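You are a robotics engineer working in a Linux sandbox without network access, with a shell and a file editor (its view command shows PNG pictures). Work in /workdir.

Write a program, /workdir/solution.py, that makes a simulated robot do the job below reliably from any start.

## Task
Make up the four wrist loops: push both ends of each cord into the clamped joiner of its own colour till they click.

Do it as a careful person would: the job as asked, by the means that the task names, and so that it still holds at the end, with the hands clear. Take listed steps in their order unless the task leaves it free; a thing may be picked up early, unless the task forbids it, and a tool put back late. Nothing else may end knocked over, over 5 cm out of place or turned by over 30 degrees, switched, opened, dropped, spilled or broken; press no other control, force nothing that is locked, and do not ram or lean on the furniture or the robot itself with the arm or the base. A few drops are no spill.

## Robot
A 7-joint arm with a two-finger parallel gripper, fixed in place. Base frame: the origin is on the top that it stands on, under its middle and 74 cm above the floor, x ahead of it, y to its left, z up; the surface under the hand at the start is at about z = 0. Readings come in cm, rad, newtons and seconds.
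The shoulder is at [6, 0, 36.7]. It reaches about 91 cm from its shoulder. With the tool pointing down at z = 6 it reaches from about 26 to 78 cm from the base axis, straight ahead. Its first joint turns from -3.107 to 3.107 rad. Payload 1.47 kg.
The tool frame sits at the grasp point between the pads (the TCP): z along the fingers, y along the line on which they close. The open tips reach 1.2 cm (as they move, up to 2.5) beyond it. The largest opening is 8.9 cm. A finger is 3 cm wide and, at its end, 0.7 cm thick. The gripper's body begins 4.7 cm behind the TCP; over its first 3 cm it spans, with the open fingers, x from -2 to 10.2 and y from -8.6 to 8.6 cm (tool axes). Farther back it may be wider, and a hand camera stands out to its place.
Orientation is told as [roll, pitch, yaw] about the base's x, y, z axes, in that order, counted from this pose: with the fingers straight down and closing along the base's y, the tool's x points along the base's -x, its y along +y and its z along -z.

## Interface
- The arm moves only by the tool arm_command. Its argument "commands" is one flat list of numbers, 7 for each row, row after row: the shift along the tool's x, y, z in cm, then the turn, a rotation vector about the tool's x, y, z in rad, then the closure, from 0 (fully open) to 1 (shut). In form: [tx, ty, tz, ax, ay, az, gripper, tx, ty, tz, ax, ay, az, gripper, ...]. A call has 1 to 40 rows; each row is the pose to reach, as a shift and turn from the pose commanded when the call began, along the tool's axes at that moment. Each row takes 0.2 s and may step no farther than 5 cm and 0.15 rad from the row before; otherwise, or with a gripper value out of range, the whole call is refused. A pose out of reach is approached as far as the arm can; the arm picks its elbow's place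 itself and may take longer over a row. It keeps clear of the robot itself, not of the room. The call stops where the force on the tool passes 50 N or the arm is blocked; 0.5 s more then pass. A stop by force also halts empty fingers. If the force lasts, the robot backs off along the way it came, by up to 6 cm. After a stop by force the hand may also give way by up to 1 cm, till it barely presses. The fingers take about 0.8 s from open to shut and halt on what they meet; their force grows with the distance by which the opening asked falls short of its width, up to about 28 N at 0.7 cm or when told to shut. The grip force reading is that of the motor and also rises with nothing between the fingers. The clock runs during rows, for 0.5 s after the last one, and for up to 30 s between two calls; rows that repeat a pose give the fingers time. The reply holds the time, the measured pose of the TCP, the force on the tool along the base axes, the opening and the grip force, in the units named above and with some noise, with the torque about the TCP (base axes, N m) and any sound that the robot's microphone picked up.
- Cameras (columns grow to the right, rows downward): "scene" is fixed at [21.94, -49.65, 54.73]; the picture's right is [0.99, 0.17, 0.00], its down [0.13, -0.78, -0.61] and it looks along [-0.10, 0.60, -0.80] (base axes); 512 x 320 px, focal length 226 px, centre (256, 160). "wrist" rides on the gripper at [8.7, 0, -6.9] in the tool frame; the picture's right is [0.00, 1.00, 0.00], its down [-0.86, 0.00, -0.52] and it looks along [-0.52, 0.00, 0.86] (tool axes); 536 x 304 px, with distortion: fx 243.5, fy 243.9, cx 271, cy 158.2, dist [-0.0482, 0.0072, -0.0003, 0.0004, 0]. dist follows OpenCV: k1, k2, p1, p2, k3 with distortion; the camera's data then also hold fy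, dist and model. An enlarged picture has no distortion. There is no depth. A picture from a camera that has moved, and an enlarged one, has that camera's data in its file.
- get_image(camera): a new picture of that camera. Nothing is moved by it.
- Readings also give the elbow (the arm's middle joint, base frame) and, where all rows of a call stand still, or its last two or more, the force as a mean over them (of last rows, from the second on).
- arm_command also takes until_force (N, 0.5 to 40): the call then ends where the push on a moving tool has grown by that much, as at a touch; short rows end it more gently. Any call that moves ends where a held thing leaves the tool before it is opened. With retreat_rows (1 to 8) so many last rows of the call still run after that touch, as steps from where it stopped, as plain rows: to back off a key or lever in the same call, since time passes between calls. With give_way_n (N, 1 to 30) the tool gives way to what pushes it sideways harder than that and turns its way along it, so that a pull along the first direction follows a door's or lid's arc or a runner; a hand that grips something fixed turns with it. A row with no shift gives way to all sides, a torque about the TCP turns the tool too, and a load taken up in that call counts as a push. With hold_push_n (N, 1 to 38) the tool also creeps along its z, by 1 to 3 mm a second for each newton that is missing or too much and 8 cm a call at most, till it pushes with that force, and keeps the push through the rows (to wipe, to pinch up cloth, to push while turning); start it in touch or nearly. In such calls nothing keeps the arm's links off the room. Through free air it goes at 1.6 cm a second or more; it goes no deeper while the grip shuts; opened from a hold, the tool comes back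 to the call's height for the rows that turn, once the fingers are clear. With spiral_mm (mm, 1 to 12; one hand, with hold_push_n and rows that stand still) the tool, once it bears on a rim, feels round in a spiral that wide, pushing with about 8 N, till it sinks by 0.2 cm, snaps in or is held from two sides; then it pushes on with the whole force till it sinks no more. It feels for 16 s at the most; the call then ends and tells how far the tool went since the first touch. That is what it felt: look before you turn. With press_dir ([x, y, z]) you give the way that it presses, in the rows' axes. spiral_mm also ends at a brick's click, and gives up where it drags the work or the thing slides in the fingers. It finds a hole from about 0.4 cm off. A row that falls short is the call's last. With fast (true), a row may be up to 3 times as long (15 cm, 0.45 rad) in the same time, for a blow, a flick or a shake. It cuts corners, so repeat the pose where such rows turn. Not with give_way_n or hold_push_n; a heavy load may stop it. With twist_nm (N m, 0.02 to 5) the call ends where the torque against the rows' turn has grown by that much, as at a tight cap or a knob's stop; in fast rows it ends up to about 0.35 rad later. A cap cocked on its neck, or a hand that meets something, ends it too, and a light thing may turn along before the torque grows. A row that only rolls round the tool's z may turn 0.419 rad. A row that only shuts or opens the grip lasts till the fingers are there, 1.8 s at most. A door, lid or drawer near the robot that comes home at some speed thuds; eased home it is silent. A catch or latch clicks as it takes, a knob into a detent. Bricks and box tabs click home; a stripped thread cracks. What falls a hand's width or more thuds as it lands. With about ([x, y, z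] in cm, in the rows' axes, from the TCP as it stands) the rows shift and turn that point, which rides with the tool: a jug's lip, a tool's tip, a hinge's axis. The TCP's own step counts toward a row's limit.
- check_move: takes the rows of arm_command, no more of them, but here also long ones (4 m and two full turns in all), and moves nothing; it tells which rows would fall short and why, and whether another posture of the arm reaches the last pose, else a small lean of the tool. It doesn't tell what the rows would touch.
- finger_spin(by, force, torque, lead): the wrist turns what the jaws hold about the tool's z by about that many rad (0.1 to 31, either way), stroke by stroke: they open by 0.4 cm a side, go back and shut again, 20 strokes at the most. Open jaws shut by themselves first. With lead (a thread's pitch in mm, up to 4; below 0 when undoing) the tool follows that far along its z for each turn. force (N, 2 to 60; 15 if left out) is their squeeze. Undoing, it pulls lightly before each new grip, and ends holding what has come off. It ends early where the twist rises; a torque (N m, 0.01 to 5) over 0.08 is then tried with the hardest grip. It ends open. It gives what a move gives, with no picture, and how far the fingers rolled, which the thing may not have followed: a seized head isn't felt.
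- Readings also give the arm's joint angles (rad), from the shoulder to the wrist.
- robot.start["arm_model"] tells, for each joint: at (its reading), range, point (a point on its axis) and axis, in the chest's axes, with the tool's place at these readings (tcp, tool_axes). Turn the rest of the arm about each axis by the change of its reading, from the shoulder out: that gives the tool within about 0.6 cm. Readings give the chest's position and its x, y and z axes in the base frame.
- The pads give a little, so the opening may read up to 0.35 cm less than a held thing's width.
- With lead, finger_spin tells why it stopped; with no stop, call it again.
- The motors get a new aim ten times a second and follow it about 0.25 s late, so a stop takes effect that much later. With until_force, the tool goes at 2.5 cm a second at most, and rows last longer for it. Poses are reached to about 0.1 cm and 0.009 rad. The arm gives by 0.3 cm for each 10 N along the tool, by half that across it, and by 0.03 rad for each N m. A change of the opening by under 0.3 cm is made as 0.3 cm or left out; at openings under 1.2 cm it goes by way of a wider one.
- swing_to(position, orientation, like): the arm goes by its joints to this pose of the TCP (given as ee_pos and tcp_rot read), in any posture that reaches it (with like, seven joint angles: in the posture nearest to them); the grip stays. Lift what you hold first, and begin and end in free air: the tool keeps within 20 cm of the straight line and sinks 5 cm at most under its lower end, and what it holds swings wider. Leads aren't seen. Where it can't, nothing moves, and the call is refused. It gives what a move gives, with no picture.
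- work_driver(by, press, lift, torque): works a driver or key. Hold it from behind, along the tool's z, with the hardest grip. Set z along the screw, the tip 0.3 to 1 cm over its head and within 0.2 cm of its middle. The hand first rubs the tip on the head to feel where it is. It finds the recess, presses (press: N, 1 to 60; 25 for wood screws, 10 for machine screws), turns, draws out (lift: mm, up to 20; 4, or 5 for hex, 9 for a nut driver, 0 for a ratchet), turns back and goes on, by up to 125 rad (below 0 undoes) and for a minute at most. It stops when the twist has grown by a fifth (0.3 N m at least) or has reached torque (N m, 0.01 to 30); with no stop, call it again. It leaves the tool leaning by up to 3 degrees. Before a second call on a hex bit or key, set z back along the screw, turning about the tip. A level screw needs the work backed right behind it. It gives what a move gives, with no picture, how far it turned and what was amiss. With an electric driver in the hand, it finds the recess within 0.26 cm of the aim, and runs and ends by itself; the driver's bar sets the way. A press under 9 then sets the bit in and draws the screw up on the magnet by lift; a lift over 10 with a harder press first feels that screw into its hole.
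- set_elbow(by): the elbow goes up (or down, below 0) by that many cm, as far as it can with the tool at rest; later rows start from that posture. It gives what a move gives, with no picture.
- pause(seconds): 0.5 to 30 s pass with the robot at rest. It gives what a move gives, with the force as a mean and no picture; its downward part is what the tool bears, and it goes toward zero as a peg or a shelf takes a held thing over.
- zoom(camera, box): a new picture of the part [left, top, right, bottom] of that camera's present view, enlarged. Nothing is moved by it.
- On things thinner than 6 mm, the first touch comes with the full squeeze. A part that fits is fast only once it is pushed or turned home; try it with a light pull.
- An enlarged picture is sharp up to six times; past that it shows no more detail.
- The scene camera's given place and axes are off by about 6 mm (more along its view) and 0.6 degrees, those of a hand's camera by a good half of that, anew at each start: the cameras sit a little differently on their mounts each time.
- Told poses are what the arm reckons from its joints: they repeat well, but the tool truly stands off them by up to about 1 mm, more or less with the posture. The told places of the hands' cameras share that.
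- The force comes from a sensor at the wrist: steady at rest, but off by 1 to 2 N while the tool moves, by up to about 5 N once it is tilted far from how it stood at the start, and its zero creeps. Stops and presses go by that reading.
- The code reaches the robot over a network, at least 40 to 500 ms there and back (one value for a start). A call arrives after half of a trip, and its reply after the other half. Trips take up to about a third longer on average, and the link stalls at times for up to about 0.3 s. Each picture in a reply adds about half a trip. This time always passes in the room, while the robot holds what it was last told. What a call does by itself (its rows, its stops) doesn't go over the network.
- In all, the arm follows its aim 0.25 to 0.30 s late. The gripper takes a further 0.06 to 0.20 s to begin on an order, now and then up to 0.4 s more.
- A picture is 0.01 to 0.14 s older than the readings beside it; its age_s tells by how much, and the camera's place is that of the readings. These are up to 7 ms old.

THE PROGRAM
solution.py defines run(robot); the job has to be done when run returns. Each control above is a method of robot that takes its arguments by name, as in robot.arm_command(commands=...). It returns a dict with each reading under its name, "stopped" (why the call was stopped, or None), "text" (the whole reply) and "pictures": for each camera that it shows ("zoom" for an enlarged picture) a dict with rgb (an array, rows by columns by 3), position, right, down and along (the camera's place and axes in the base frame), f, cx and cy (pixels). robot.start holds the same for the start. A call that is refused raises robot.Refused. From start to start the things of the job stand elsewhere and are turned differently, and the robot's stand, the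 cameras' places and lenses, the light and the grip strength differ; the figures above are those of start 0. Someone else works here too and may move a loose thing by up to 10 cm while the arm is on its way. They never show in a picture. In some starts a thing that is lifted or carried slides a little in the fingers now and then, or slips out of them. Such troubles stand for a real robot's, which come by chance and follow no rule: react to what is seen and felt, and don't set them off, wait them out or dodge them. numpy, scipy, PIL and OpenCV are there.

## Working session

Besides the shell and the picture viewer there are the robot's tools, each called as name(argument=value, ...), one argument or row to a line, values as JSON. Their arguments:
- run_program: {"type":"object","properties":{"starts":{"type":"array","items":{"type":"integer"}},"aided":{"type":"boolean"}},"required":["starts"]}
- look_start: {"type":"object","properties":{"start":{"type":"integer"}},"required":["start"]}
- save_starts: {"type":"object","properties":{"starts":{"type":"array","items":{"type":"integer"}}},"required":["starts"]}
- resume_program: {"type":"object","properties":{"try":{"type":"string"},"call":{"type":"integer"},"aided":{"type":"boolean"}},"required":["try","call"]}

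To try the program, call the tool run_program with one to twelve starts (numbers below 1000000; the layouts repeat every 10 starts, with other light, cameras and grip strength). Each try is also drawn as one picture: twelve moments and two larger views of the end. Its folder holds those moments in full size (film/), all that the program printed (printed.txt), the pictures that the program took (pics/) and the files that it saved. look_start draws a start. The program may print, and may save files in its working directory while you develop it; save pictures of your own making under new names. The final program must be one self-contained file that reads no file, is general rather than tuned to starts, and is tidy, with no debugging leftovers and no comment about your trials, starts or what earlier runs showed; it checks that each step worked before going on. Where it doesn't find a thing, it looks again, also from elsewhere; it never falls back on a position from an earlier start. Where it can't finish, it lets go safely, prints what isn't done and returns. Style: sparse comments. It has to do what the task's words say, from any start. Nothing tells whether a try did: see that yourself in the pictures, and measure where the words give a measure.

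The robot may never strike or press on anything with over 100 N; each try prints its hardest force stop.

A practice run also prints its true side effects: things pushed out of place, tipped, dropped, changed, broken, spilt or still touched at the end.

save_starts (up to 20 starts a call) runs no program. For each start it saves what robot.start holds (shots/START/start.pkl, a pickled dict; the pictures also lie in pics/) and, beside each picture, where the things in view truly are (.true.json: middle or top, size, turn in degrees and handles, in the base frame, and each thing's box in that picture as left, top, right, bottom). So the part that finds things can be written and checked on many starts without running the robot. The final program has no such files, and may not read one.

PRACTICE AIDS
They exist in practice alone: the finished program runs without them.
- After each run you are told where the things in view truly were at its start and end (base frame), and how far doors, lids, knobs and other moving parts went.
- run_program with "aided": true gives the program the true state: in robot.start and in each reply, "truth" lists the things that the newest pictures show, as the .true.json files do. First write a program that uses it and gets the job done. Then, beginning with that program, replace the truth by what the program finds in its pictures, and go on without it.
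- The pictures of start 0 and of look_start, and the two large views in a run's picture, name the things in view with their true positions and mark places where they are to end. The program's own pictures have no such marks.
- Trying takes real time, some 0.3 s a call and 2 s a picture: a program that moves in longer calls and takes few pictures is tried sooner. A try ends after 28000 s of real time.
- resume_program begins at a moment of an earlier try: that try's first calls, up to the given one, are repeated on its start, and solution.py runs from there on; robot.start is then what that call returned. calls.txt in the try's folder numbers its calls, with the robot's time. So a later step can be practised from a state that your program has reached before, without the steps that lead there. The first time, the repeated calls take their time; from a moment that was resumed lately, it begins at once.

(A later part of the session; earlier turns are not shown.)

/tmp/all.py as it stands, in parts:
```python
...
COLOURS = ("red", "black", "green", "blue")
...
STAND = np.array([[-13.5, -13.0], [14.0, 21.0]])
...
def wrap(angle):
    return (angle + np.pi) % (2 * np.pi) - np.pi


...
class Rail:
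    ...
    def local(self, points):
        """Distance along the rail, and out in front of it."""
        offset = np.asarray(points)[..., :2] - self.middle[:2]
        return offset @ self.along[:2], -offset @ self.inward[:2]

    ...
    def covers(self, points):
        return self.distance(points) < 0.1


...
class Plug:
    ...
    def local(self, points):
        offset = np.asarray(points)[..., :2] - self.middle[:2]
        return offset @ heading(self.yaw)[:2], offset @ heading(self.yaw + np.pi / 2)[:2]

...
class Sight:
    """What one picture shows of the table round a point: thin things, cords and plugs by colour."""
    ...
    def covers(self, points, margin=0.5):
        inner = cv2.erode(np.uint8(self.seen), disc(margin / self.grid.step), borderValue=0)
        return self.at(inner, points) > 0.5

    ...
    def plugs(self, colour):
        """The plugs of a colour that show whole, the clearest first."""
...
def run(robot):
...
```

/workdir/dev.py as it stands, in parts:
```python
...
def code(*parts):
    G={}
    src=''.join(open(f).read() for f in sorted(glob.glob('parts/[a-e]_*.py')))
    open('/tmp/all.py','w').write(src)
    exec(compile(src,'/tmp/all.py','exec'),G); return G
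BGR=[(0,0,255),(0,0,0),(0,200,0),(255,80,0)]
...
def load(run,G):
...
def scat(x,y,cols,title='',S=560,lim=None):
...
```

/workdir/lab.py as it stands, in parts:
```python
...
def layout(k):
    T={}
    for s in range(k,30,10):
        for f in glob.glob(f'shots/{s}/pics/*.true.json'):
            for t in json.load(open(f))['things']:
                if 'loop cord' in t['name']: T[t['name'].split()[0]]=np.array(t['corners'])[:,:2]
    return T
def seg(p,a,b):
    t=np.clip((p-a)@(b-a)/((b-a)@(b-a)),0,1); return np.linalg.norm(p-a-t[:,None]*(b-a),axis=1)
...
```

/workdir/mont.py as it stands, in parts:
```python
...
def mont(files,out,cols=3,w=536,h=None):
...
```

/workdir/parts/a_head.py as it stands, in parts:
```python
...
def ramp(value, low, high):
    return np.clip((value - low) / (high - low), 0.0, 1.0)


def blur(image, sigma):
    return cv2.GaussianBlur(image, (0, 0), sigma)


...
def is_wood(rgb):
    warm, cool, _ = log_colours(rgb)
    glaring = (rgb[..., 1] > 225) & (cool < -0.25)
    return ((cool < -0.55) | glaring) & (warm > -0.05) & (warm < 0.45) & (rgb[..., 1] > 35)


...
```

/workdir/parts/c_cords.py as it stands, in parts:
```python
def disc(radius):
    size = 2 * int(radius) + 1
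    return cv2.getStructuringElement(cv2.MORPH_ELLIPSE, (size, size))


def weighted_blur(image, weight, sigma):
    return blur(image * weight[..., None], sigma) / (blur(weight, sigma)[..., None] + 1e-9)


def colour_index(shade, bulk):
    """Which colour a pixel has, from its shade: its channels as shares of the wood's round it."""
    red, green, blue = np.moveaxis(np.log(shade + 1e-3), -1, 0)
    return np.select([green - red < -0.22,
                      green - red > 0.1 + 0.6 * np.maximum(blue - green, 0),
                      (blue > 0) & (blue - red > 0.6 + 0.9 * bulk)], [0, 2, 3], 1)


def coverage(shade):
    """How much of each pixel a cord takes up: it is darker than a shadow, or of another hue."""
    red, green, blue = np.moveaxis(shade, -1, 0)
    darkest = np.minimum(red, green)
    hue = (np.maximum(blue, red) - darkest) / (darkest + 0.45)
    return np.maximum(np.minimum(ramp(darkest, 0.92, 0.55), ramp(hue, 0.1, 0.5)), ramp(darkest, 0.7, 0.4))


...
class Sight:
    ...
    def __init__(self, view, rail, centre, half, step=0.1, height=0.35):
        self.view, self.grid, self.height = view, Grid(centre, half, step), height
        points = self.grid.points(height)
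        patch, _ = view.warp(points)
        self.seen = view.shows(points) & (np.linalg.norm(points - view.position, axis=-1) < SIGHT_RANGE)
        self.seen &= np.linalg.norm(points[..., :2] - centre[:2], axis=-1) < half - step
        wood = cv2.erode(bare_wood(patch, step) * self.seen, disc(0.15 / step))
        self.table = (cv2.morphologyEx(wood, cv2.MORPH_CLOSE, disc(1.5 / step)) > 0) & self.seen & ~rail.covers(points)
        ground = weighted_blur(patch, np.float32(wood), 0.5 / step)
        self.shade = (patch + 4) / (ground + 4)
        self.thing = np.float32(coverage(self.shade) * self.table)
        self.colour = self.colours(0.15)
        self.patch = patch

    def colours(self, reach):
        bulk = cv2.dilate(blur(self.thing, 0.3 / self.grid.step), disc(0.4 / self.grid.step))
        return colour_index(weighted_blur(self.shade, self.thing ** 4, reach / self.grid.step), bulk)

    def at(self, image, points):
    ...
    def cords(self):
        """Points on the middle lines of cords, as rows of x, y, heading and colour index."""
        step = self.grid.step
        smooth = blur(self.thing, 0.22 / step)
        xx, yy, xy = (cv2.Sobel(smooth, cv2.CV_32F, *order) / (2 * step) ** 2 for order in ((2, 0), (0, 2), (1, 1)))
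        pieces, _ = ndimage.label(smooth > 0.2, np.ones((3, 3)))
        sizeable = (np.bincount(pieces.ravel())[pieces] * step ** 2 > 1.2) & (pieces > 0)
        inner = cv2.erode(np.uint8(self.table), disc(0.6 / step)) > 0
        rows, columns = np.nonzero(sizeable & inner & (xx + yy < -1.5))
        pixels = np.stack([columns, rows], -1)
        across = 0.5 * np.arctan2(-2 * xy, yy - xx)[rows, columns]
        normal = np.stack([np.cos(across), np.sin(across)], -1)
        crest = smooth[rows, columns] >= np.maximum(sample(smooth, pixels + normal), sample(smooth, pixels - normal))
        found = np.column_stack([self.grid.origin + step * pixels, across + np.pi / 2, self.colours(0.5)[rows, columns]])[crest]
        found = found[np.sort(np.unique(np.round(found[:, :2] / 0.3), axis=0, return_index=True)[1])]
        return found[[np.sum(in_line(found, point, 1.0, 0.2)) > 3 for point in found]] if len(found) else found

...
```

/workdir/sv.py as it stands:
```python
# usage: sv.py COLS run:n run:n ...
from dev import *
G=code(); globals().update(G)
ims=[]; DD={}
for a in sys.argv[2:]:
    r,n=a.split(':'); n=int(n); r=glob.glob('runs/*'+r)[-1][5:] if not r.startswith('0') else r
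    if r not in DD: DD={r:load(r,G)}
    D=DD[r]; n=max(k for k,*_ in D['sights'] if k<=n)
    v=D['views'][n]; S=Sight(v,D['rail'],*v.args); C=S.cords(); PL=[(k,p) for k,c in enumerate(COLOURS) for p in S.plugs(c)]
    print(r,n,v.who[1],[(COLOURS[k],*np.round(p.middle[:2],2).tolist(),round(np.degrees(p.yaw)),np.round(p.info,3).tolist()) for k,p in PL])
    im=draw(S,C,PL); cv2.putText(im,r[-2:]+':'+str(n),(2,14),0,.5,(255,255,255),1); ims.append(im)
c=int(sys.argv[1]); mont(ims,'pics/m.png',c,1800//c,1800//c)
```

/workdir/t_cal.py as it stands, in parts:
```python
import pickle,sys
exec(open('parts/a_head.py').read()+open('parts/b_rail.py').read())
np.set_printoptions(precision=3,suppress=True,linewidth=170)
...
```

```bash
cd /workdir && ls shots/0 shots/0/pics && cat mont.py && python3 -c "
import json,glob
d=json.load(open(glob.glob('shots/0/pics/*scene*.true.json')[0]));print(json.dumps(d)[:3000])"; cat lab.py | head -60; cat t_show.py | head -30
```

```text
shots/0:
pics
start.pkl

shots/0/pics:
000_scene.json
000_scene.png
000_scene.true.json
000_wrist.json
000_wrist.png
000_wrist.true.json
import sys,cv2,numpy as np,glob
def mont(files,out,cols=3,w=536,h=None):
    ims=[]
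    for f in files:
        im=cv2.imread(f) if isinstance(f,str) else f
        s=w/im.shape[1]
        if h and im.shape[0]*s>h: s=h/im.shape[0]
        im=cv2.resize(im,None,fx=s,fy=s,interpolation=cv2.INTER_AREA if s<1 else cv2.INTER_CUBIC)
        if isinstance(f,str): cv2.putText(im,f.split('/')[-1][:-4],(2,12),0,0.45,(255,0,255),1)
        ims.append(im)
    H=max(i.shape[0] for i in ims)
    rows=(len(ims)+cols-1)//cols
    M=np.zeros((rows*H,cols*(w+1),3),np.uint8)
    for k,i in enumerate(ims): M[k//cols*H:k//cols*H+i.shape[0],k%cols*(w+1):k%cols*(w+1)+i.shape[1]]=i
    cv2.imwrite(out,M)
if __name__=='__main__':
    mont(sys.argv[3:],'pics/m.png',int(sys.argv[1]),int(sys.argv[2]))
{"time_s": 0.0, "things": [{"name": "red loop cord", "centre": [54.7, -23.6, 0.3], "corners": [[50.2, -16.6, 0.5], [55.0, -30.1, 0.2], [58.2, -28.9, 0.2], [54.4, -15.3, 0.5]], "top_z": 0.5, "box": [380, 201, 425, 262]}, {"name": "red cord end", "centre": [49.7, -15.0, 0.5], "size": [1.0, 1.0, 3.5], "yaw": 17.0, "tilt": 90, "foot_top_z": [0.0, 1.0], "box": [375, 193, 382, 204]}, {"name": "red cord end", "centre": [54.0, -13.7, 0.5], "size": [1.0, 1.0, 3.5], "yaw": 17.0, "tilt": 90, "foot_top_z": [0.0, 1.0], "box": [389, 190, 397, 202]}, {"name": "black loop cord", "centre": [9.7, -29.6, 0.2], "corners": [[6.8, -35.7, 0.2], [9.7, -36.4, 0.2], [13.4, -22.1, 0.5], [9.1, -21.3, 0.5]], "top_z": 0.5, "box": [202, 196, 242, 254]}, {"name": "black cord end", "centre": [9.4, -19.7, 0.5], "size": [1.0, 1.0, 3.5], "yaw": -11.0, "tilt": 90, "foot_top_z": [0.0, 1.0], "box": [226, 185, 233, 196]}, {"name": "black cord end", "centre": [13.7, -20.5, 0.5], "size": [1.0, 1.0, 3.5], "yaw": -11.0, "tilt": 90, "foot_top_z": [0.0, 1.0], "box": [241, 190, 247, 201]}, {"name": "green loop cord", "centre": [78.5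, -14.5, 0.3], "corners": [[76.9, -21.1, 0.2], [79.9, -21.2, 0.2], [80.6, -6.5, 0.5], [76.2, -6.5, 0.5]], "top_z": 0.5, "box": [470, 185, 512, 241]}, {"name": "green cord end", "centre": [76.2, -4.9, 0.5], "size": [1.0, 1.0, 3.5], "yaw": 1.0, "tilt": 90, "foot_top_z": [0.0, 1.0], "box": [465, 175, 473, 186]}, {"name": "green cord end", "centre": [80.6, -4.8, 0.5], "size": [1.0, 1.0, 3.5], "yaw": 1.0, "tilt": 90, "foot_top_z": [0.0, 1.0], "box": [482, 177, 490, 188]}, {"name": "blue loop cord", "centre": [19.1, -14.6, 0.3], "corners": [[17.9, -21.2, 0.2], [20.8, -21.1, 0.2], [21.3, -6.6, 0.5], [16.9, -6.6, 0.5]], "top_z": 0.5, "box": [256, 158, 278, 204]}]}
# labelled ridge points from untouched cords
from dev import *
import json,re,os
G=code(); globals().update(G)
def layout(k):
    T={}
    for s in range(k,30,10):
        for f in glob.glob(f'shots/{s}/pics/*.true.json'):
            for t in json.load(open(f))['things']:
                if 'loop cord' in t['name']: T[t['name'].split()[0]]=np.array(t['corners'])[:,:2]
    return T
def seg(p,a,b):
    t=np.clip((p-a)@(b-a)/((b-a)@(b-a)),0,1); return np.linalg.norm(p-a-t[:,None]*(b-a),axis=1)
if __name__=='__main__':
    R=[]
    for run in sorted(glob.glob('runs/018*')+glob.glob('runs/016*')+glob.glob('runs/019*')):
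        run=run[5:]; s=int(run.split('start')[1]); D=load(run,G); T=layout(s%10)
        first={}
        for l in open(f'runs/{run}/printed.txt'):
            m=re.match(r'\[(\d+)-\d+\] (grip_plug|pinch) \((\w+)',l)
            if m: first.setdefault(m[3],int(m[1]))
        for n,a,*_ in D['sights']:
            v=D['views'][n]
            if v.who[1]!='look_at' or n>max(first.values()): continue
            S=Sight(v,D['rail'],*a); C=S.cords()
            if not len(C): continue
            wood=(S.patch+4)/S.shade-4
            for c,K in T.items():
                if n>first.get(c,1e9): continue
                d=np.min([seg(C[:,:2],K[i],K[i+1]) for i in range(3)],0)
                for p in C[d<0.7]:
                    nrm=heading(p[2]+np.pi/2)[:2]; P=p[:2]+np.arange(-.6,.61,.05)[:,None]*nrm
                    prof=np.stack([S.at(S.patch[...,k],P) for k in range(3)],-1); w=np.array([S.at(wood[...,k],p[None])[0] for k in range(3)])
                    R.append((s,n,COLOURS.index(c),int(p[3]),np.linalg.norm(np.append(p[:2],0)-v.position)/v.focal[0],prof,w))
        print(run,len(R),flush=True)
    pickle.dump(R,open('/tmp/lab.pkl','wb'))
import pickle,sys,cv2,numpy as np
from mont import mont
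ims=[]
for s in sys.argv[1:]:
    D=pickle.load(open(f'runs/014_start{s}/dbg.pkl','rb'))
    for n,who,p,t in D['pics'][-5:]:
        ims.append(np.ascontiguousarray(p['rgb'][...,::-1]))
    ims.append(np.ascontiguousarray(D['state']['fingers'][0]['rgb'][...,::-1]))
mont(ims,'pics/m.png',3,536)
print(t)
```

```bash
cd /workdir && cat runs/018_start38/printed.txt | cut -c1-220 | head -120
```

```text
[27-51] survey ((red black green blue) [ -0.96 -11.48   0.  ]) -> None 
== red seated [] plugs (Plug(64.38 3.12 59)) pts 135 t 50.3
[53-63] grip_plug (red Plug(64.38 3.12 59)) -> [-1.07 -0.    2.21] 
[63-67] carry (red 1 [-1.07 -0.    2.21]) -> True 
[67-68] check_grip ([-1.07 -0.    2.21]) -> [-2.82  0.06  2.21] ([-0.05  0.06 -0.  ] 0.032 0.009)
[68-71] line_up ([28.67 -0.71  2.99] [-2.82  0.06  2.21]) -> [28.66 -0.71  2.99] (0.7672788 -0.013 -0.036)
[71-82] press ([28.66 -0.71  2.99] [-2.82  0.06  2.21]) -> (True 0.947) 
[88-88] survey ((red) [43.01 -7.29  0.  ]) -> None 
[84-88] find_again (red [43.01 -7.29  0.  ]) -> None 
== red seated [1] plugs (Plug(35.26 -5.42 30)) pts 111 t 116.8
[90-100] grip_plug (red Plug(35.26 -5.42 30)) -> [-1.11 -0.    2.25] 
[100-103] carry (red -1 [-1.11 -0.    2.25]) -> True 
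[103-104] check_grip ([-1.11 -0.    2.25]) -> None ([ 0.09 -0.02  0.  ] 0.138 0.047)
[111-111] survey ((red) [26.26 -9.75  0.  ]) -> None 
[108-111] find_again (red [26.26 -9.75  0.  ]) -> None 
== red seated [1] plugs (Plug(33.01 -5.75 64)) pts 142 t 149.2
[113-120] grip_plug (red Plug(33.01 -5.75 64)) -> [-1.09  0.    2.21] 
[120-122] carry (red -1 [-1.09  0.    2.21]) -> True 
[122-123] check_grip ([-1.09  0.    2.21]) -> [-2.84  0.01  2.21] ([ 0.08  0.01 -0.  ] 0.102 0.047)
[123-126] line_up ([26.07 -0.78  2.99] [-2.84  0.01  2.21]) -> [26.07 -0.78  2.99] (0.78900576 0.002 -0.034)
[126-139] press ([26.07 -0.78  2.99] [-2.84  0.01  2.21]) -> (True 1.179) 
== blue seated [] plugs (Plug(25.61 -21.89 68) Plug(21.44 -20.36 69)) pts 94 t 194.8
[147-157] grip_plug (blue Plug(25.61 -21.89 68)) -> [-1.04  0.    2.22] 
[157-160] carry (blue 1 [-1.04  0.    2.22]) -> True 
[160-161] check_grip ([-1.04  0.    2.22]) -> [-2.79  0.05  2.22] ([-0.04  0.05  0.  ] 0.044 0.008)
[161-167] line_up ([51.46 -0.12  2.99] [-2.79  0.05  2.22]) -> [51.45 -0.12  2.99] (0.490809 -0.010 -0.012)
[167-183] press ([51.45 -0.12  2.99] [-2.79  0.05  2.22]) -> (True 1.139) 
[191-191] survey ((blue) [ 33.9 -17.7   0. ]) -> None 
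[185-191] find_again (blue [ 33.9 -17.7   0. ]) -> None 
== blue seated [1] plugs (Plug(37.84 -21.56 197)) pts 36 t 265.0
[195-205] grip_plug (blue Plug(37.84 -21.56 197)) -> [-1.06 -0.    2.16] 
[205-209] carry (blue -1 [-1.06 -0.    2.16]) -> True 
[209-210] check_grip ([-1.06 -0.    2.16]) -> [-2.81  0.03  2.16] ([-0.11  0.03  0.  ] 0.051 0.009)
[210-213] line_up ([48.86 -0.18  2.99] [-2.81  0.03  2.16]) -> [48.84 -0.18  2.99] (0.5063417 -0.019 -0.002)
[213-226] press ([48.84 -0.18  2.99] [-2.81  0.03  2.16]) -> (True 1.156) 
== black seated [] plugs (Plug(12.92 -15.54 69) Plug(8.81 -14.01 70)) pts 176 t 323.2
[236-243] pinch (black [  7.79 -29.22   0.  ] 1.129 0.000) -> True 
[243-243] drag_goal (black [  7.79 -29.22   1.13   1.  ] 14.607) -> [ 48.51 -21.2    0.  ] 
[232-249] drag (black) -> [ 38.32 -23.22   0.  ] 
[261-267] survey ((black) [ 30.22 -22.92   0.  ]) -> None 
[249-267] find_again (black [ 38.32 -23.22   0.  ]) -> None 
== black seated [] plugs (Plug(38.38 -10.43 136) Plug(31.91 -23.13 174)) pts 215 t 382.9
[270-279] grip_plug (black Plug(38.38 -10.43 136)) -> [-1.06 -0.    2.22] 
[279-281] carry (black 1 [-1.06 -0.    2.22]) -> True 
[281-282] check_grip ([-1.06 -0.    2.22]) -> [-2.81  0.06  2.22] ([-0.06  0.06 -0.  ] -0.005 0.020)
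[282-286] line_up ([36.27 -0.51  2.99] [-2.81  0.06  2.22]) -> [36.25 -0.51  2.99] (0.77396876 -0.013 -0.017)
[286-297] press ([36.25 -0.51  2.99] [-2.81  0.06  2.22]) -> (True 1.038) 
[304-304] survey ((black) [ 31.91 -23.13   0.  ]) -> None 
[299-304] find_again (black [ 31.91 -23.13   0.  ]) -> None 
== black seated [1] plugs (Plug(27.27 -23.51 200)) pts 149 t 430.5
[308-318] grip_plug (black Plug(27.27 -23.51 200)) -> [-1.03 -0.    2.18] 
[318-322] carry (black -1 [-1.03 -0.    2.18]) -> True 
[322-323] check_grip ([-1.03 -0.    2.18]) -> [-2.78  0.05  2.18] ([-0.05  0.06 -0.  ] 0.008 0.016)
[323-326] line_up ([33.67 -0.58  2.99] [-2.78  0.05  2.18]) -> [33.64 -0.58  2.99] (0.798065 -0.026 0.003)
[326-337] press ([33.64 -0.58  2.99] [-2.78  0.05  2.18]) -> (True 0.983) 
== green seated [] plugs (Plug(70.77 -9.83 88) Plug(75.15 -9.93 88)) pts 151 t 484.5
[344-352] grip_plug (green Plug(70.77 -9.83 88)) -> [-1.08 -0.    2.18] 
[352-355] carry (green -1 [-1.08 -0.    2.18]) -> True 
[355-356] check_grip ([-1.08 -0.    2.18]) -> [-2.83  0.04  2.18] ([ 0.03  0.04 -0.  ] 0.003 0.011)
[356-359] line_up ([41.26 -0.38  2.99] [-2.83  0.04  2.18]) -> [41.25 -0.38  2.99] (0.6486444 -0.019 -0.008)
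[359-373] press ([41.25 -0.38  2.99] [-2.83  0.04  2.18]) -> (True 1.221) 
[379-379] survey ((green) [ 59.77 -12.04   0.  ]) -> None 
[375-379] find_again (green [ 59.77 -12.04   0.  ]) -> None 
== green seated [-1] plugs (Plug(56.40 -19.89 351)) pts 50 t 548.5
[382-389] pinch (green [ 52.47 -19.34   0.  ] 3.037 0.000) -> True 
[389-389] drag_goal (green [ 52.47 -19.34   3.04   2.  ] 27.384) -> [63.27 -7.78  0.  ] 
[379-394] drag (green) -> [ 60.57 -10.66   0.  ] 
[405-414] survey ((green) [ 48.17 -17.26   0.  ]) -> None 
[394-414] find_again (green [ 60.57 -10.66   0.  ]) -> None 
== green seated [-1] plugs (Plug(55.60 -2.81 64)) pts 144 t 595.0
[416-426] grip_plug (green Plug(55.60 -2.81 64)) -> [-1.11 -0.    2.21] 
[426-428] carry (green 1 [-1.11 -0.    2.21]) -> True 
[428-429] check_grip ([-1.11 -0.    2.21]) -> [-2.86  0.07  2.21] ([-0.12  0.07 -0.  ] -0.088 0.013)
[429-435] line_up ([43.86 -0.31  2.99] [-2.86  0.07  2.21]) -> [43.85 -0.31  2.99] (0.654678 -0.009 -0.020)
[435-452] press ([43.85 -0.31  2.99] [-2.86  0.07  2.21]) -> (True 1.359) 
[458-462] empty_holes ((red black)) -> () [1. 1. 1. 1.]
[462-465] empty_holes ((green blue)) -> () [1. 1. 1. 1.]
END t 662.9 calls 468 pics 64 real 1271 failures {'red': 1, 'black': 1, 'green': 1, 'blue': 0}
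```

```bash
cd /workdir && cat > lay.py <<'EOF'
from dev import *
import json
G=code(); globals().update(G)
def things(k):
    T={}
    for s in range(k,30,10):
        for f in glob.glob(f'shots/{s}/pics/*.true.json'):
            for t in json.load(open(f))['things']:
                T[(t['name'],*np.round(t['centre'][:2]))]=t
    return list(T.values())
if __name__=='__main__':
    ims=[]
    for k in range(10):
        sc=5; im=np.full((75*sc,110*sc,3),255,np.uint8); P=lambda p:(int((p[0]+15)*sc),int((25-p[1])*sc))
        cv2.rectangle(im,P(STAND[0]),P(STAND[1]),(120,120,120),-1)
        for r in (18,24,72): cv2.circle(im,P([6,0]),r*sc,(200,200,200),1)
        for t in things(k):
            c=t['name'].split()[0]; col=BGR[COLOURS.index(c)] if c in COLOURS else (0,140,200)
            if 'loop cord' in t['name']: cv2.polylines(im,[np.int32([P(p) for p in t['corners']])],False,col,1)
            elif 'cord end' in t['name']: cv2.circle(im,P(t['centre']),3,col,-1)
            else:
                cv2.circle(im,P(t['centre']),4,col,1)
                if c not in COLOURS: cv2.putText(im,t['name'][:14],P(t['centre']),0,.35,(0,0,0))
        cv2.putText(im,str(k),(5,20),0,.7,(0,0,255),2); ims.append(im)
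        print(k,sorted(set(t['name'] for t in things(k))))
    mont(ims,'pics/m.png',3,550)
EOF
python3 lay.py
```

```text
0 ['black cord end', 'black loop cord', 'blue cord end', 'blue loop cord', 'green cord end', 'green loop cord', 'red cord end', 'red loop cord']
1 ['black cord end', 'black loop cord', 'blue cord end', 'blue loop cord', 'green cord end', 'green loop cord', 'red cord end', 'red loop cord', 'wrist loop card']
2 ['black cord end', 'black loop cord', 'blue cord end', 'blue loop cord', 'green cord end', 'green loop cord', 'red cord end', 'red loop cord']
3 ['black cord end', 'black loop cord', 'blue cord end', 'blue loop cord', 'green cord end', 'green loop cord', 'red cord end', 'red loop cord']
4 ['black cord end', 'black loop cord', 'blue cord end', 'blue loop cord', 'green cord end', 'green loop cord', 'red cord end', 'red loop cord', 'wrist loop card']
5 ['black cord end', 'black loop cord', 'blue cord end', 'blue loop cord', 'green cord end', 'green loop cord', 'red cord end', 'red loop cord', 'wrist loop card']
6 ['black cord end', 'black loop cord', 'blue cord end', 'blue loop cord', 'green cord end', 'green loop cord', 'red cord end', 'red loop cord']
7 ['black cord end', 'black loop cord', 'blue loop cord', 'green cord end', 'green loop cord', 'red cord end', 'red loop cord', 'wrist loop card']
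8 ['black cord end', 'black loop cord', 'blue cord end', 'blue loop cord', 'green cord end', 'green loop cord', 'red cord end', 'red loop cord', 'wrist loop card']
9 ['black cord end', 'black loop cord', 'blue cord end', 'blue loop cord', 'green cord end', 'green loop cord', 'red cord end', 'red loop cord', 'wrist loop card']
```

View /workdir/pics/m.png

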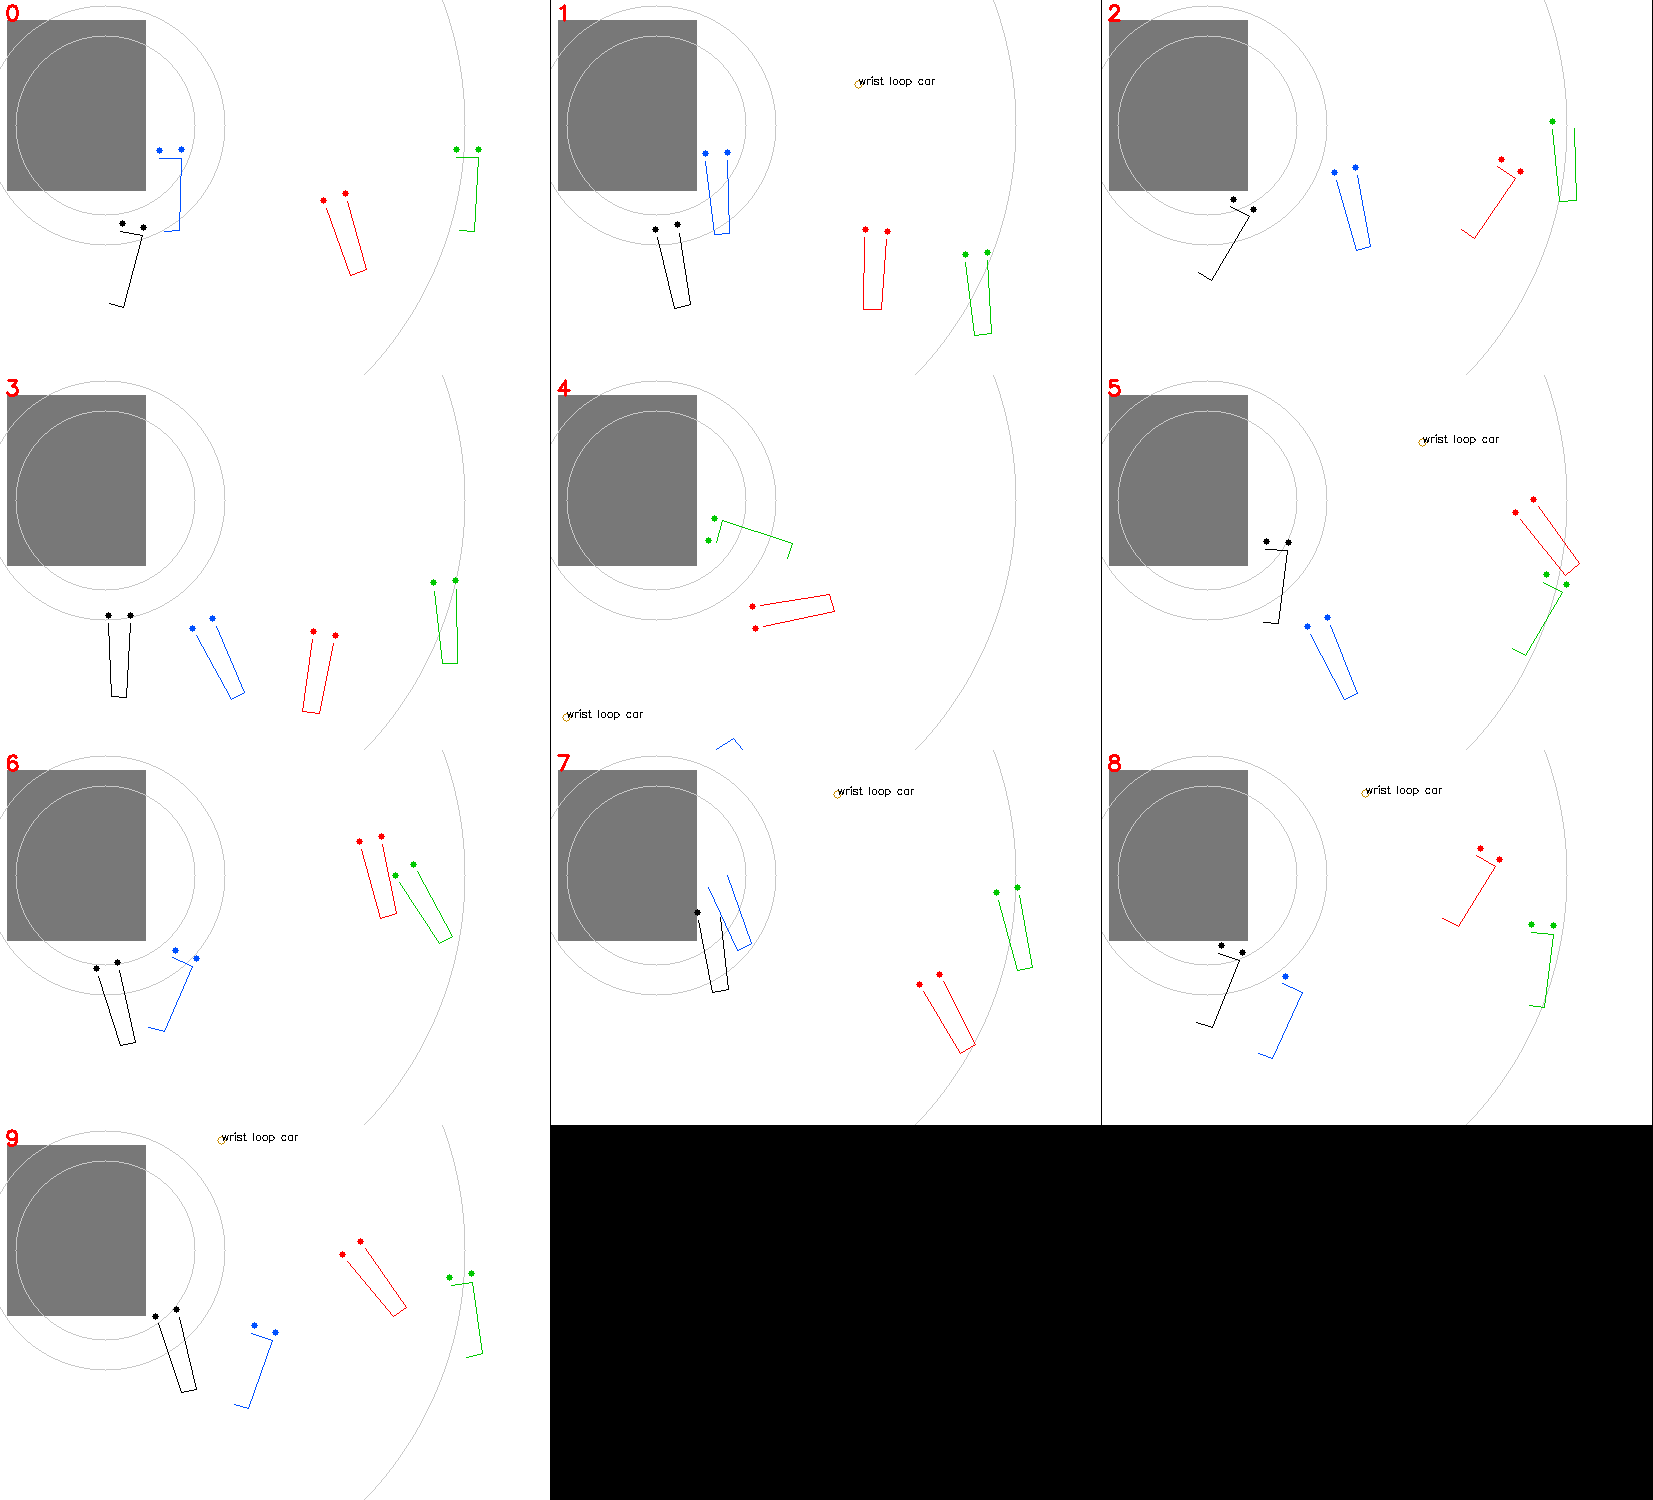

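```bash
cd /workdir && cp -r parts parts_old && cat > ev.py <<'EOF'
# plug detection against truth
from dev import *
from multiprocessing import Pool
G=code(); globals().update(G)
def one(run):
    D=load(run,G); R=[]
    for n,a,*_ in D['sights']:
        v=D['views'][n]
        if not v.truth: continue
        T=v.truth if isinstance(v.truth,list) else v.truth.get('things',v.truth)
        S=Sight(v,D['rail'],*a); close=v.who[1]!='look_at'
        ends=[(t['name'].split()[0],np.array(t['centre']),t.get('yaw',0)) for t in T if 'cord end' in t['name'] and t['centre'][2]<0.9]
        for c in COLOURS:
            F=S.plugs(c); mine=[e for e in ends if e[0]==c]
            for p in F:
                d=[np.linalg.norm(e[1][:2]-p.middle[:2]) for e in mine]
                if not d or min(d)>1.5: R.append((run[-2:],n,close,c,'false',p.middle[:2],p.info)); continue
                e=mine[int(np.argmin(d))]; R.append((run[-2:],n,close,c,'ok',np.array([*p.local(e[1]),np.degrees(wrap(2*(p.yaw-np.radians(e[2]+90)))/2)]),p.info))
            for e in mine:
                if S.covers(e[1][None],3.2)[0] and all(np.linalg.norm(e[1][:2]-p.middle[:2])>1.5 for p in F): R.append((run[-2:],n,close,c,'miss',e[1][:2],None))
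    return R
if __name__=='__main__':
    runs=[r[5:] for a in sys.argv[1:] for r in sorted(glob.glob(f'runs/{a}*'))]
    R=sum(Pool(6).map(one,runs),[])
    for close in (False,True):
        ok=np.array([r[5] for r in R if r[2]==close and r[4]=='ok'])
        if len(ok): print('close' if close else 'wide',len(ok),'mean',ok.mean(0),'sd',ok.std(0),'misfit',np.percentile([r[6][1] for r in R if r[2]==close and r[4]=='ok'],[50,90,100])*100)
    for r in R:
        if r[4]!='ok' or np.hypot(*r[5][:2])>(0.2 if r[2] else 0.45): print(*r)
EOF
nproc; time python3 ev.py 016 019; head -c 1500 runs/019_start30/printed.txt
```

```text
2
wide 64 mean [ 0.04 -0.02  0.23] sd [0.18 0.11 0.76] misfit [1.28 2.97 3.79]
close 8 mean [-0.   -0.04 -0.27] sd [0.07 0.1  0.47] misfit [1.36 2.01 2.58]
30 126 False black false [ 43.73 -11.1 ] (np.float64(10.851802693679929), np.float64(0.05539992112475794))
30 126 False green miss [46.4 -8. ] None
30 126 False green miss [47.5 -7.7] None
30 126 False blue ok [ 1.06 -0.04 -0.46] (np.float64(8.551247954368591), np.float64(0.030042466958221957))
34 100 False black false [ 28.03 -21.03] (np.float64(7.675505042076111), np.float64(0.056382673512009075))
34 133 False black false [ 28.18 -21.14] (np.float64(12.462366621010005), np.float64(0.053746020063615806))
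34 133 False green false [ 27.53 -24.5 ] (np.float64(17.892224073410034), np.float64(0.01958466802517103))
37 38 False black false [19.71  0.08] (np.float64(10.558816936798394), np.float64(0.042448668646712796))
37 38 False black miss [18.6 -6.8] None
37 47 False red miss [ 58.7 -21.9] None
39 48 False red miss [57.   1.7] None
39 51 False green miss [74.9 -5.5] None
39 51 False green miss [79.2 -4.7] None
[32-49] survey ((red black green blue) [  3.02 -14.23   0.  ]) -> None 
blue (Plug(21.21 -4.92 89) Plug(16.82 -4.96 89))
d 10.0 True
[52-59] pinch (blue [ 21.07 -14.92   0.  ] 1.557 0.000) -> True 
p7 tcp [ 22.73 -16.55   7.01] yaw 1.56 [array([17.1, -6.3,  0.5]), array([22.2, -7.2,  1.8])]
p12 tcp [ 23.93 -17.74  12.01] yaw 1.56 [array([18.6, -8.9,  0.6]), array([24.1, -8.5,  6.6])]
p17 tcp [ 25.09 -18.9   16.81] yaw 1.56 [array([ 22.5, -12.4,   1. ]), array([25. , -9.7, 11.3])]
over tcp [ 42.12 -17.01  14.99] yaw 1.11 [array([ 30.7, -12.1,   0.8]), array([46.1, -8.7,  9.5])]
down tcp [ 40.34 -20.62   3.99] yaw 1.11 [array([ 31.6, -10.9,   0.6]), array([ 44.6, -11.8,   0.6])]
green (Plug(76.07 -4.90 92) Plug(80.47 -4.90 92))
[84-91] grip_plug (green Plug(76.07 -4.90 92)) -> [-1.13 -0.    2.2 ] 
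9 tcp [76.08 -6.    9.5 ] yaw -4.71 [array([76.1, -4.8,  7.4]), array([80.9, -4.6,  0.5])]
20 tcp [60.78 -4.68 19.98] yaw -4.71 [array([60.8, -3.5, 17.8]), array([70.4, -8.6,  0.9])]
30 tcp [60.78 -4.68 29.99] yaw -4.71 [array([60.8, -3.5, 27.8]), array([67. , -9.9,  1.6])]
38 tcp [60.8  -4.68 37.98] yaw -4.71 [array([60.8, -3.5, 35.8]), array([ 64.1, -11.6,   7.6])]
over tcp [ 37.09 -19.7   38.  ] yaw -4.67 [array([ 37.1, -18.5,  35.8]), array([ 37.4, -27.5,   6.9])]
rest tcp [ 37.09 -19.68  37.99] yaw -4.67 [array([ 37.1, -18.5,  35.8]), array([ 40.8, -26.2,   7.5])]
touch tcp [ 37.09 -19.72  29.99] yaw -4.67 [array([ 37.1, -18.5,  27.8]), array([ 41.3, -26.4,   1.6])]
half tcp [ 47
real	0m10.413s
user	0m18.531s
sys	0m1.091s
```

```bash
cd /workdir && python3 - <<'EOF'
import re
p='parts/a_head.py'; s=open(p).read()
s=s.replace('''    glaring = (rgb[..., 1] > 225) & (cool < -0.25)
    return ((cool < -0.55) | glaring) & (warm > -0.05) & (warm < 0.45) & (rgb[..., 1] > 35)
''','''    shiny = (cool < -0.25) & (warm < -0.4 * cool)
    return ((cool < -0.55) | shiny) & (warm > -0.05) & (warm < 0.45) & (rgb[..., 1] > 35)
''')
open(p,'w').write(s)
p='parts/c_cords.py'; s=open(p).read()
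s=s.replace('''def colour_index(shade, bulk):
    """Which colour a pixel has, from its shade: its channels as shares of the wood's round it."""
    red, green, blue = np.moveaxis(np.log(shade + 1e-3), -1, 0)
    return np.select([green - red < -0.22,
                      green - red > 0.1 + 0.6 * np.maximum(blue - green, 0),
                      (blue > 0) & (blue - red > 0.6 + 0.9 * bulk)], [0, 2, 3], 1)
''','''def colour_index(shade, ground):
    """Which colour a pixel has, from its shade: its channels as shares of the ground's round it."""
    shares = np.log(shade + 1e-3)
    red, green, blue = np.moveaxis(shares + np.log(ground + 4), -1, 0)
    return np.select([shares[..., 1] - shares[..., 0] < -0.25,
                      green - red > 0.15 + 0.3 * (blue - red),
                      blue - red + 0.5 * shares[..., 0] > -0.5], [0, 2, 3], 1)
''')
s=s.replace('''def coverage(shade):
    """How much of each pixel a cord takes up: it is darker than a shadow, or of another hue."""
    red, green, blue = np.moveaxis(shade, -1, 0)
    darkest = np.minimum(red, green)
    hue = (np.maximum(blue, red) - darkest) / (darkest + 0.45)
    return np.maximum(np.minimum(ramp(darkest, 0.92, 0.55), ramp(hue, 0.1, 0.5)), ramp(darkest, 0.7, 0.4))
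''','''def coverage(shade, sharp):
    """How much of each pixel a cord takes up: it has another hue or, seen from afar, is darker than a shadow."""
    red, green, blue = np.moveaxis(shade, -1, 0)
    darkest = np.minimum(red, green)
    hue = (np.maximum(blue, red) - darkest) / (darkest + 0.45)
    tinted = np.minimum(ramp(darkest, 0.92, 0.55), ramp(hue, 0.1, 0.5))
    return tinted if sharp else np.maximum(tinted, ramp(darkest, 0.7, 0.4))
''')
s=s.replace('''        self.shade = (patch + 4) / (ground + 4)
        self.thing = np.float32(coverage(self.shade) * self.table)
        self.colour = self.colours(0.15)
        self.patch = patch

    def colours(self, reach):
        bulk = cv2.dilate(blur(self.thing, 0.3 / self.grid.step), disc(0.4 / self.grid.step))
        return colour_index(weighted_blur(self.shade, self.thing ** 4, reach / self.grid.step), bulk)
''','''        shade = (patch + 4) / (ground + 4)
        self.thing = np.float32(coverage(shade, step < 0.1) * self.table)
        crest = self.thing / np.maximum(shade[..., :2].min(-1), 0.25) ** 6
        self.colour = colour_index(weighted_blur(shade, crest, 0.2 / step), ground)
        self.patch = patch; self.shade = shade
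''')
s=s.replace("self.colours(0.5)[rows, columns]","self.colour[rows, columns]")
open(p,'w').write(s)
EOF
time python3 ev.py 016 019; python3 sv.py 4 018_start37:90 018_start39:91 018_start32:220 018_start35:439 018_start32:227 018_start31:90 018_start32:65 018_start37:204
```

```text
wide 64 mean [-0.04 -0.03  0.46] sd [0.22 0.12 0.95] misfit [1.81 3.23 5.02]
close 4 mean [ 0.   -0.07 -0.56] sd [0.03 0.03 0.05] misfit [0.45 0.51 0.54]
30 126 False green miss [46.4 -8. ] None
30 126 False green miss [47.5 -7.7] None
34 59 True green false [ 10.35 -60.06] (np.float64(16.042665261775255), np.float64(0.005138477619909728))
34 59 True green false [  7.81 -56.42] (np.float64(13.0), np.float64(0.0074813847744208085))
34 59 True blue miss [ 10.6 -60. ] None
34 100 False green false [ 12.26 -22.42] (np.float64(10.0), np.float64(0.009550923980487309))
34 100 False green false [ 13.18 -24.38] (np.float64(8.84571897983551), np.float64(0.011129591528391991))
34 100 False blue miss [ 12.3 -22.6] None
34 133 False green false [ 27.52 -24.5 ] (np.float64(17.78802788257599), np.float64(0.01771532372338189))
37 38 False black miss [18.6 -6.8] None
37 38 False green false [15.97 -1.81] (np.float64(9.994841992855072), np.float64(0.007906060550980415))
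37 38 False green false [19.56  0.68] (np.float64(8.736436545848846), np.float64(0.010963613743335607))
37 38 False blue false [18.23 -7.55] (np.float64(15.818241696804762), np.float64(0.05117877149279849))
37 38 False blue miss [15.6 -1. ] None
39 32 False black miss [ 16.1 -13.2] None
39 32 False black miss [ 20.3 -11.9] None
39 32 False blue false [ 16.25 -13.64] (np.float64(8.536479026079178), np.float64(0.030594488811366276))
39 32 False blue false [ 20.45 -12.38] (np.float64(7.972171515226364), np.float64(0.034407296299598086))
39 36 False black ok [-0.57 -0.    2.86] (np.float64(9.38108593178913), np.float64(0.045204587214462216))
39 36 False black miss [ 20.3 -11.9] None
39 39 False green false [ 35.36 -15.97] (np.float64(7.364439964294434), np.float64(0.03066291017511048))
39 55 True green false [ 39.9  -16.32] (np.float64(18.0), np.float64(0.010037394473238398))
39 55 True green false [ 35.7 -15. ] (np.float64(18.0), np.float64(0.01035711823860734))
39 55 True blue miss [ 40.  -16.4] None
39 98 False red miss [57.1  1.7] None
39 98 False green false [ 47.72 -16.46] (np.float64(6.513043761253357), np.float64(0.006046349455054238))
39 98 False green false [55.25  1.47] (np.float64(6.783665984869003), np.float64(0.017963550178101906))
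39 98 False blue ok [-0.86 -0.03 -0.34] (np.float64(12.40525557845831), np.float64(0.04292472763644131))
39 98 False blue ok [-1.07  0.07 -0.9 ] (np.float64(10.739348772913218), np.float64(0.04587210315714172))
018_start37 90 grip_plug [('red', 47.16, -16.15, 14, [17.882, 0.016])]
018_start39 91 grip_plug [('red', 47.52, -3.52, 43, [17.638, 0.007])]
018_start32 220 grip_plug []
018_start35 439 grip_plug [('red', 38.63, -10.46, 30, [17.958, 0.009])]
018_start32 224 look_at [('red', 46.76, -22.85, 350, [12.923, 0.029])]
018_start31 87 look_at [('red', 41.84, -20.74, 13, [16.197, 0.017])]
018_start32 65 grip_plug [('green', 31.68, -10.21, 100, [8.994, 0.053]), ('blue', 35.69, -8.37, 102, [13.164, 0.012]), ('blue', 31.36, -9.23, 102, [12.821, 0.015])]
018_start37 204 grip_plug []
real	0m11.127s
user	0m20.190s
sys	0m0.826s
```

View /workdir/pics/m.png

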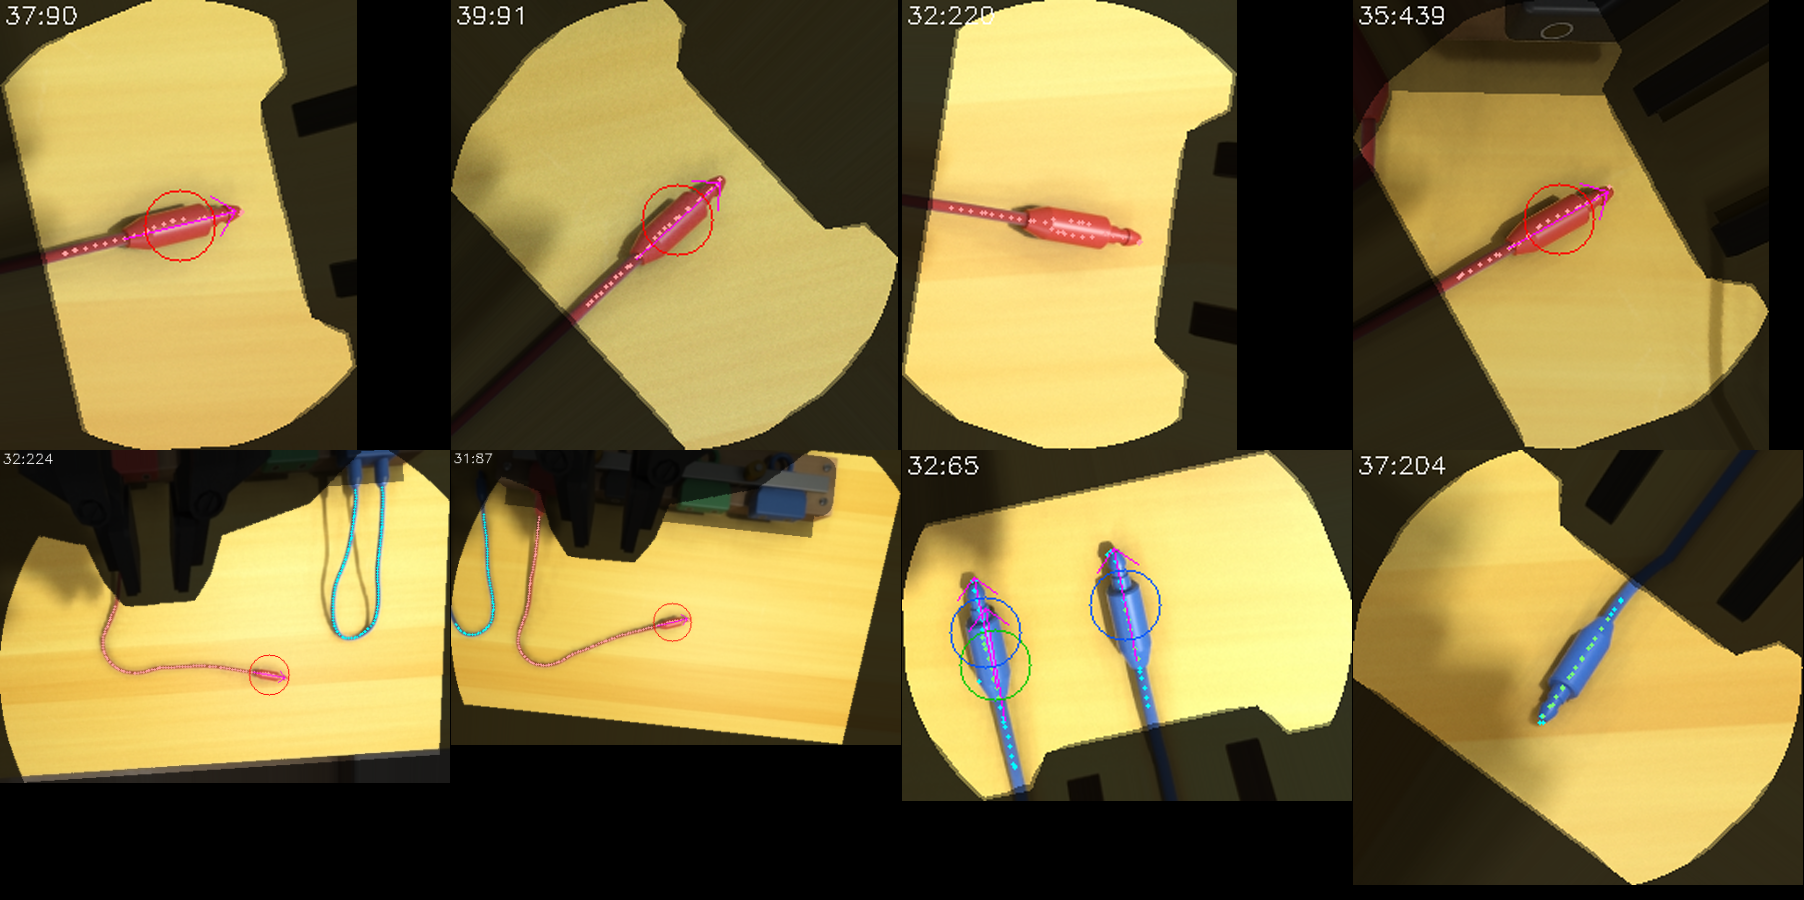

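```bash
cd /workdir && cat > lab3.py <<'EOF'
from lab import *
from multiprocessing import Pool
def ends(k):
    T=[]
    for s in range(k,30,10):
        for f in glob.glob(f'shots/{s}/pics/*.true.json'):
            T+=[(t['name'].split()[0],np.array(t['centre'])) for t in json.load(open(f))['things'] if 'cord end' in t['name']]
    return list({(c,*np.round(p[:2])):(c,p) for c,p in T}.values())
def one(run):
    R=[]; run=run[5:]; s=int(run.split('start')[1]); D=load(run,G); T=layout(s%10); E=ends(s%10)
    first={}
    for l in open(f'runs/{run}/printed.txt'):
        m=re.match(r'\[(\d+)-\d+\] (grip_plug|pinch) \((\w+)',l)
        if m: first.setdefault(m[3],int(m[1])+1)
    for n,a,*_ in D['sights']:
        v=D['views'][n]
        if n>max(first.values()): continue
        S=Sight(v,D['rail'],*a); C=S.cords()
        if not len(C): continue
        ground=(S.patch+4)/S.shade-4
        F=np.concatenate([S.crest,ground],-1)
        at=lambda P:np.stack([S.at(F[...,k],P) for k in range(6)],-1)
        for c,K in T.items():
            if n>first.get(c,1e9): continue
            d=np.min([seg(C[:,:2],K[i],K[i+1]) for i in range(3)],0)
            R+=[(s,n,COLOURS.index(c),0,f) for f in at(C[d<0.7])]
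        for c,p in E:
            if n>first.get(c,1e9) or not S.covers(p[None],1.5)[0]: continue
            P=p+np.random.uniform(-.9,.9,(60,3)); P=P[S.at(S.thing,P)>.8]
            R+=[(s,n,COLOURS.index(c),1,f) for f in at(P)]
    return R
if __name__=='__main__':
    R=sum(Pool(2).map(one,sorted(glob.glob('runs/018*')+glob.glob('runs/016*')+glob.glob('runs/019*'))),[])
    pickle.dump(R,open('/tmp/lab3.pkl','wb'))
EOF
sed -i 's/        self.colour = colour_index(weighted_blur(shade, crest, 0.2 \/ step), ground)/        self.crest = weighted_blur(shade, crest, 0.2 \/ step); self.colour = colour_index(self.crest, ground)/' parts/c_cords.py
time python3 lab3.py
cat > lab4.py <<'EOF'
from dev import *
R=pickle.load(open('/tmp/lab3.pkl','rb')); np.random.shuffle(R)
ims=[]
for kind in (0,1):
    Q=[r for r in R if r[3]==kind][:9000]; F=np.array([r[4] for r in Q]); y=np.array([r[2] for r in Q]); cols=[BGR[k] for k in y]
    sh=np.log(F[:,:3]+1e-3); raw=sh+np.log(F[:,3:]+4)
    ims+=[scat(raw[:,2]-raw[:,0],raw[:,1]-raw[:,0],cols,'raw b/r vs g/r',lim=(-1.6,1.6,-1.6,1.6)),scat(raw[:,2]-raw[:,0],sh[:,0],cols,'raw b/r vs shade r',lim=(-1.6,1.6,-3,.2)),scat(raw[:,2]-raw[:,1],sh[:,1],cols,'raw b/g vs shade g',lim=(-1.2,1.2,-3,.2))]
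mont(ims,'pics/m.png',3,560)
EOF
python3 lab4.py
```

```text
real	0m37.880s
user	1m9.856s
sys	0m3.059s
```

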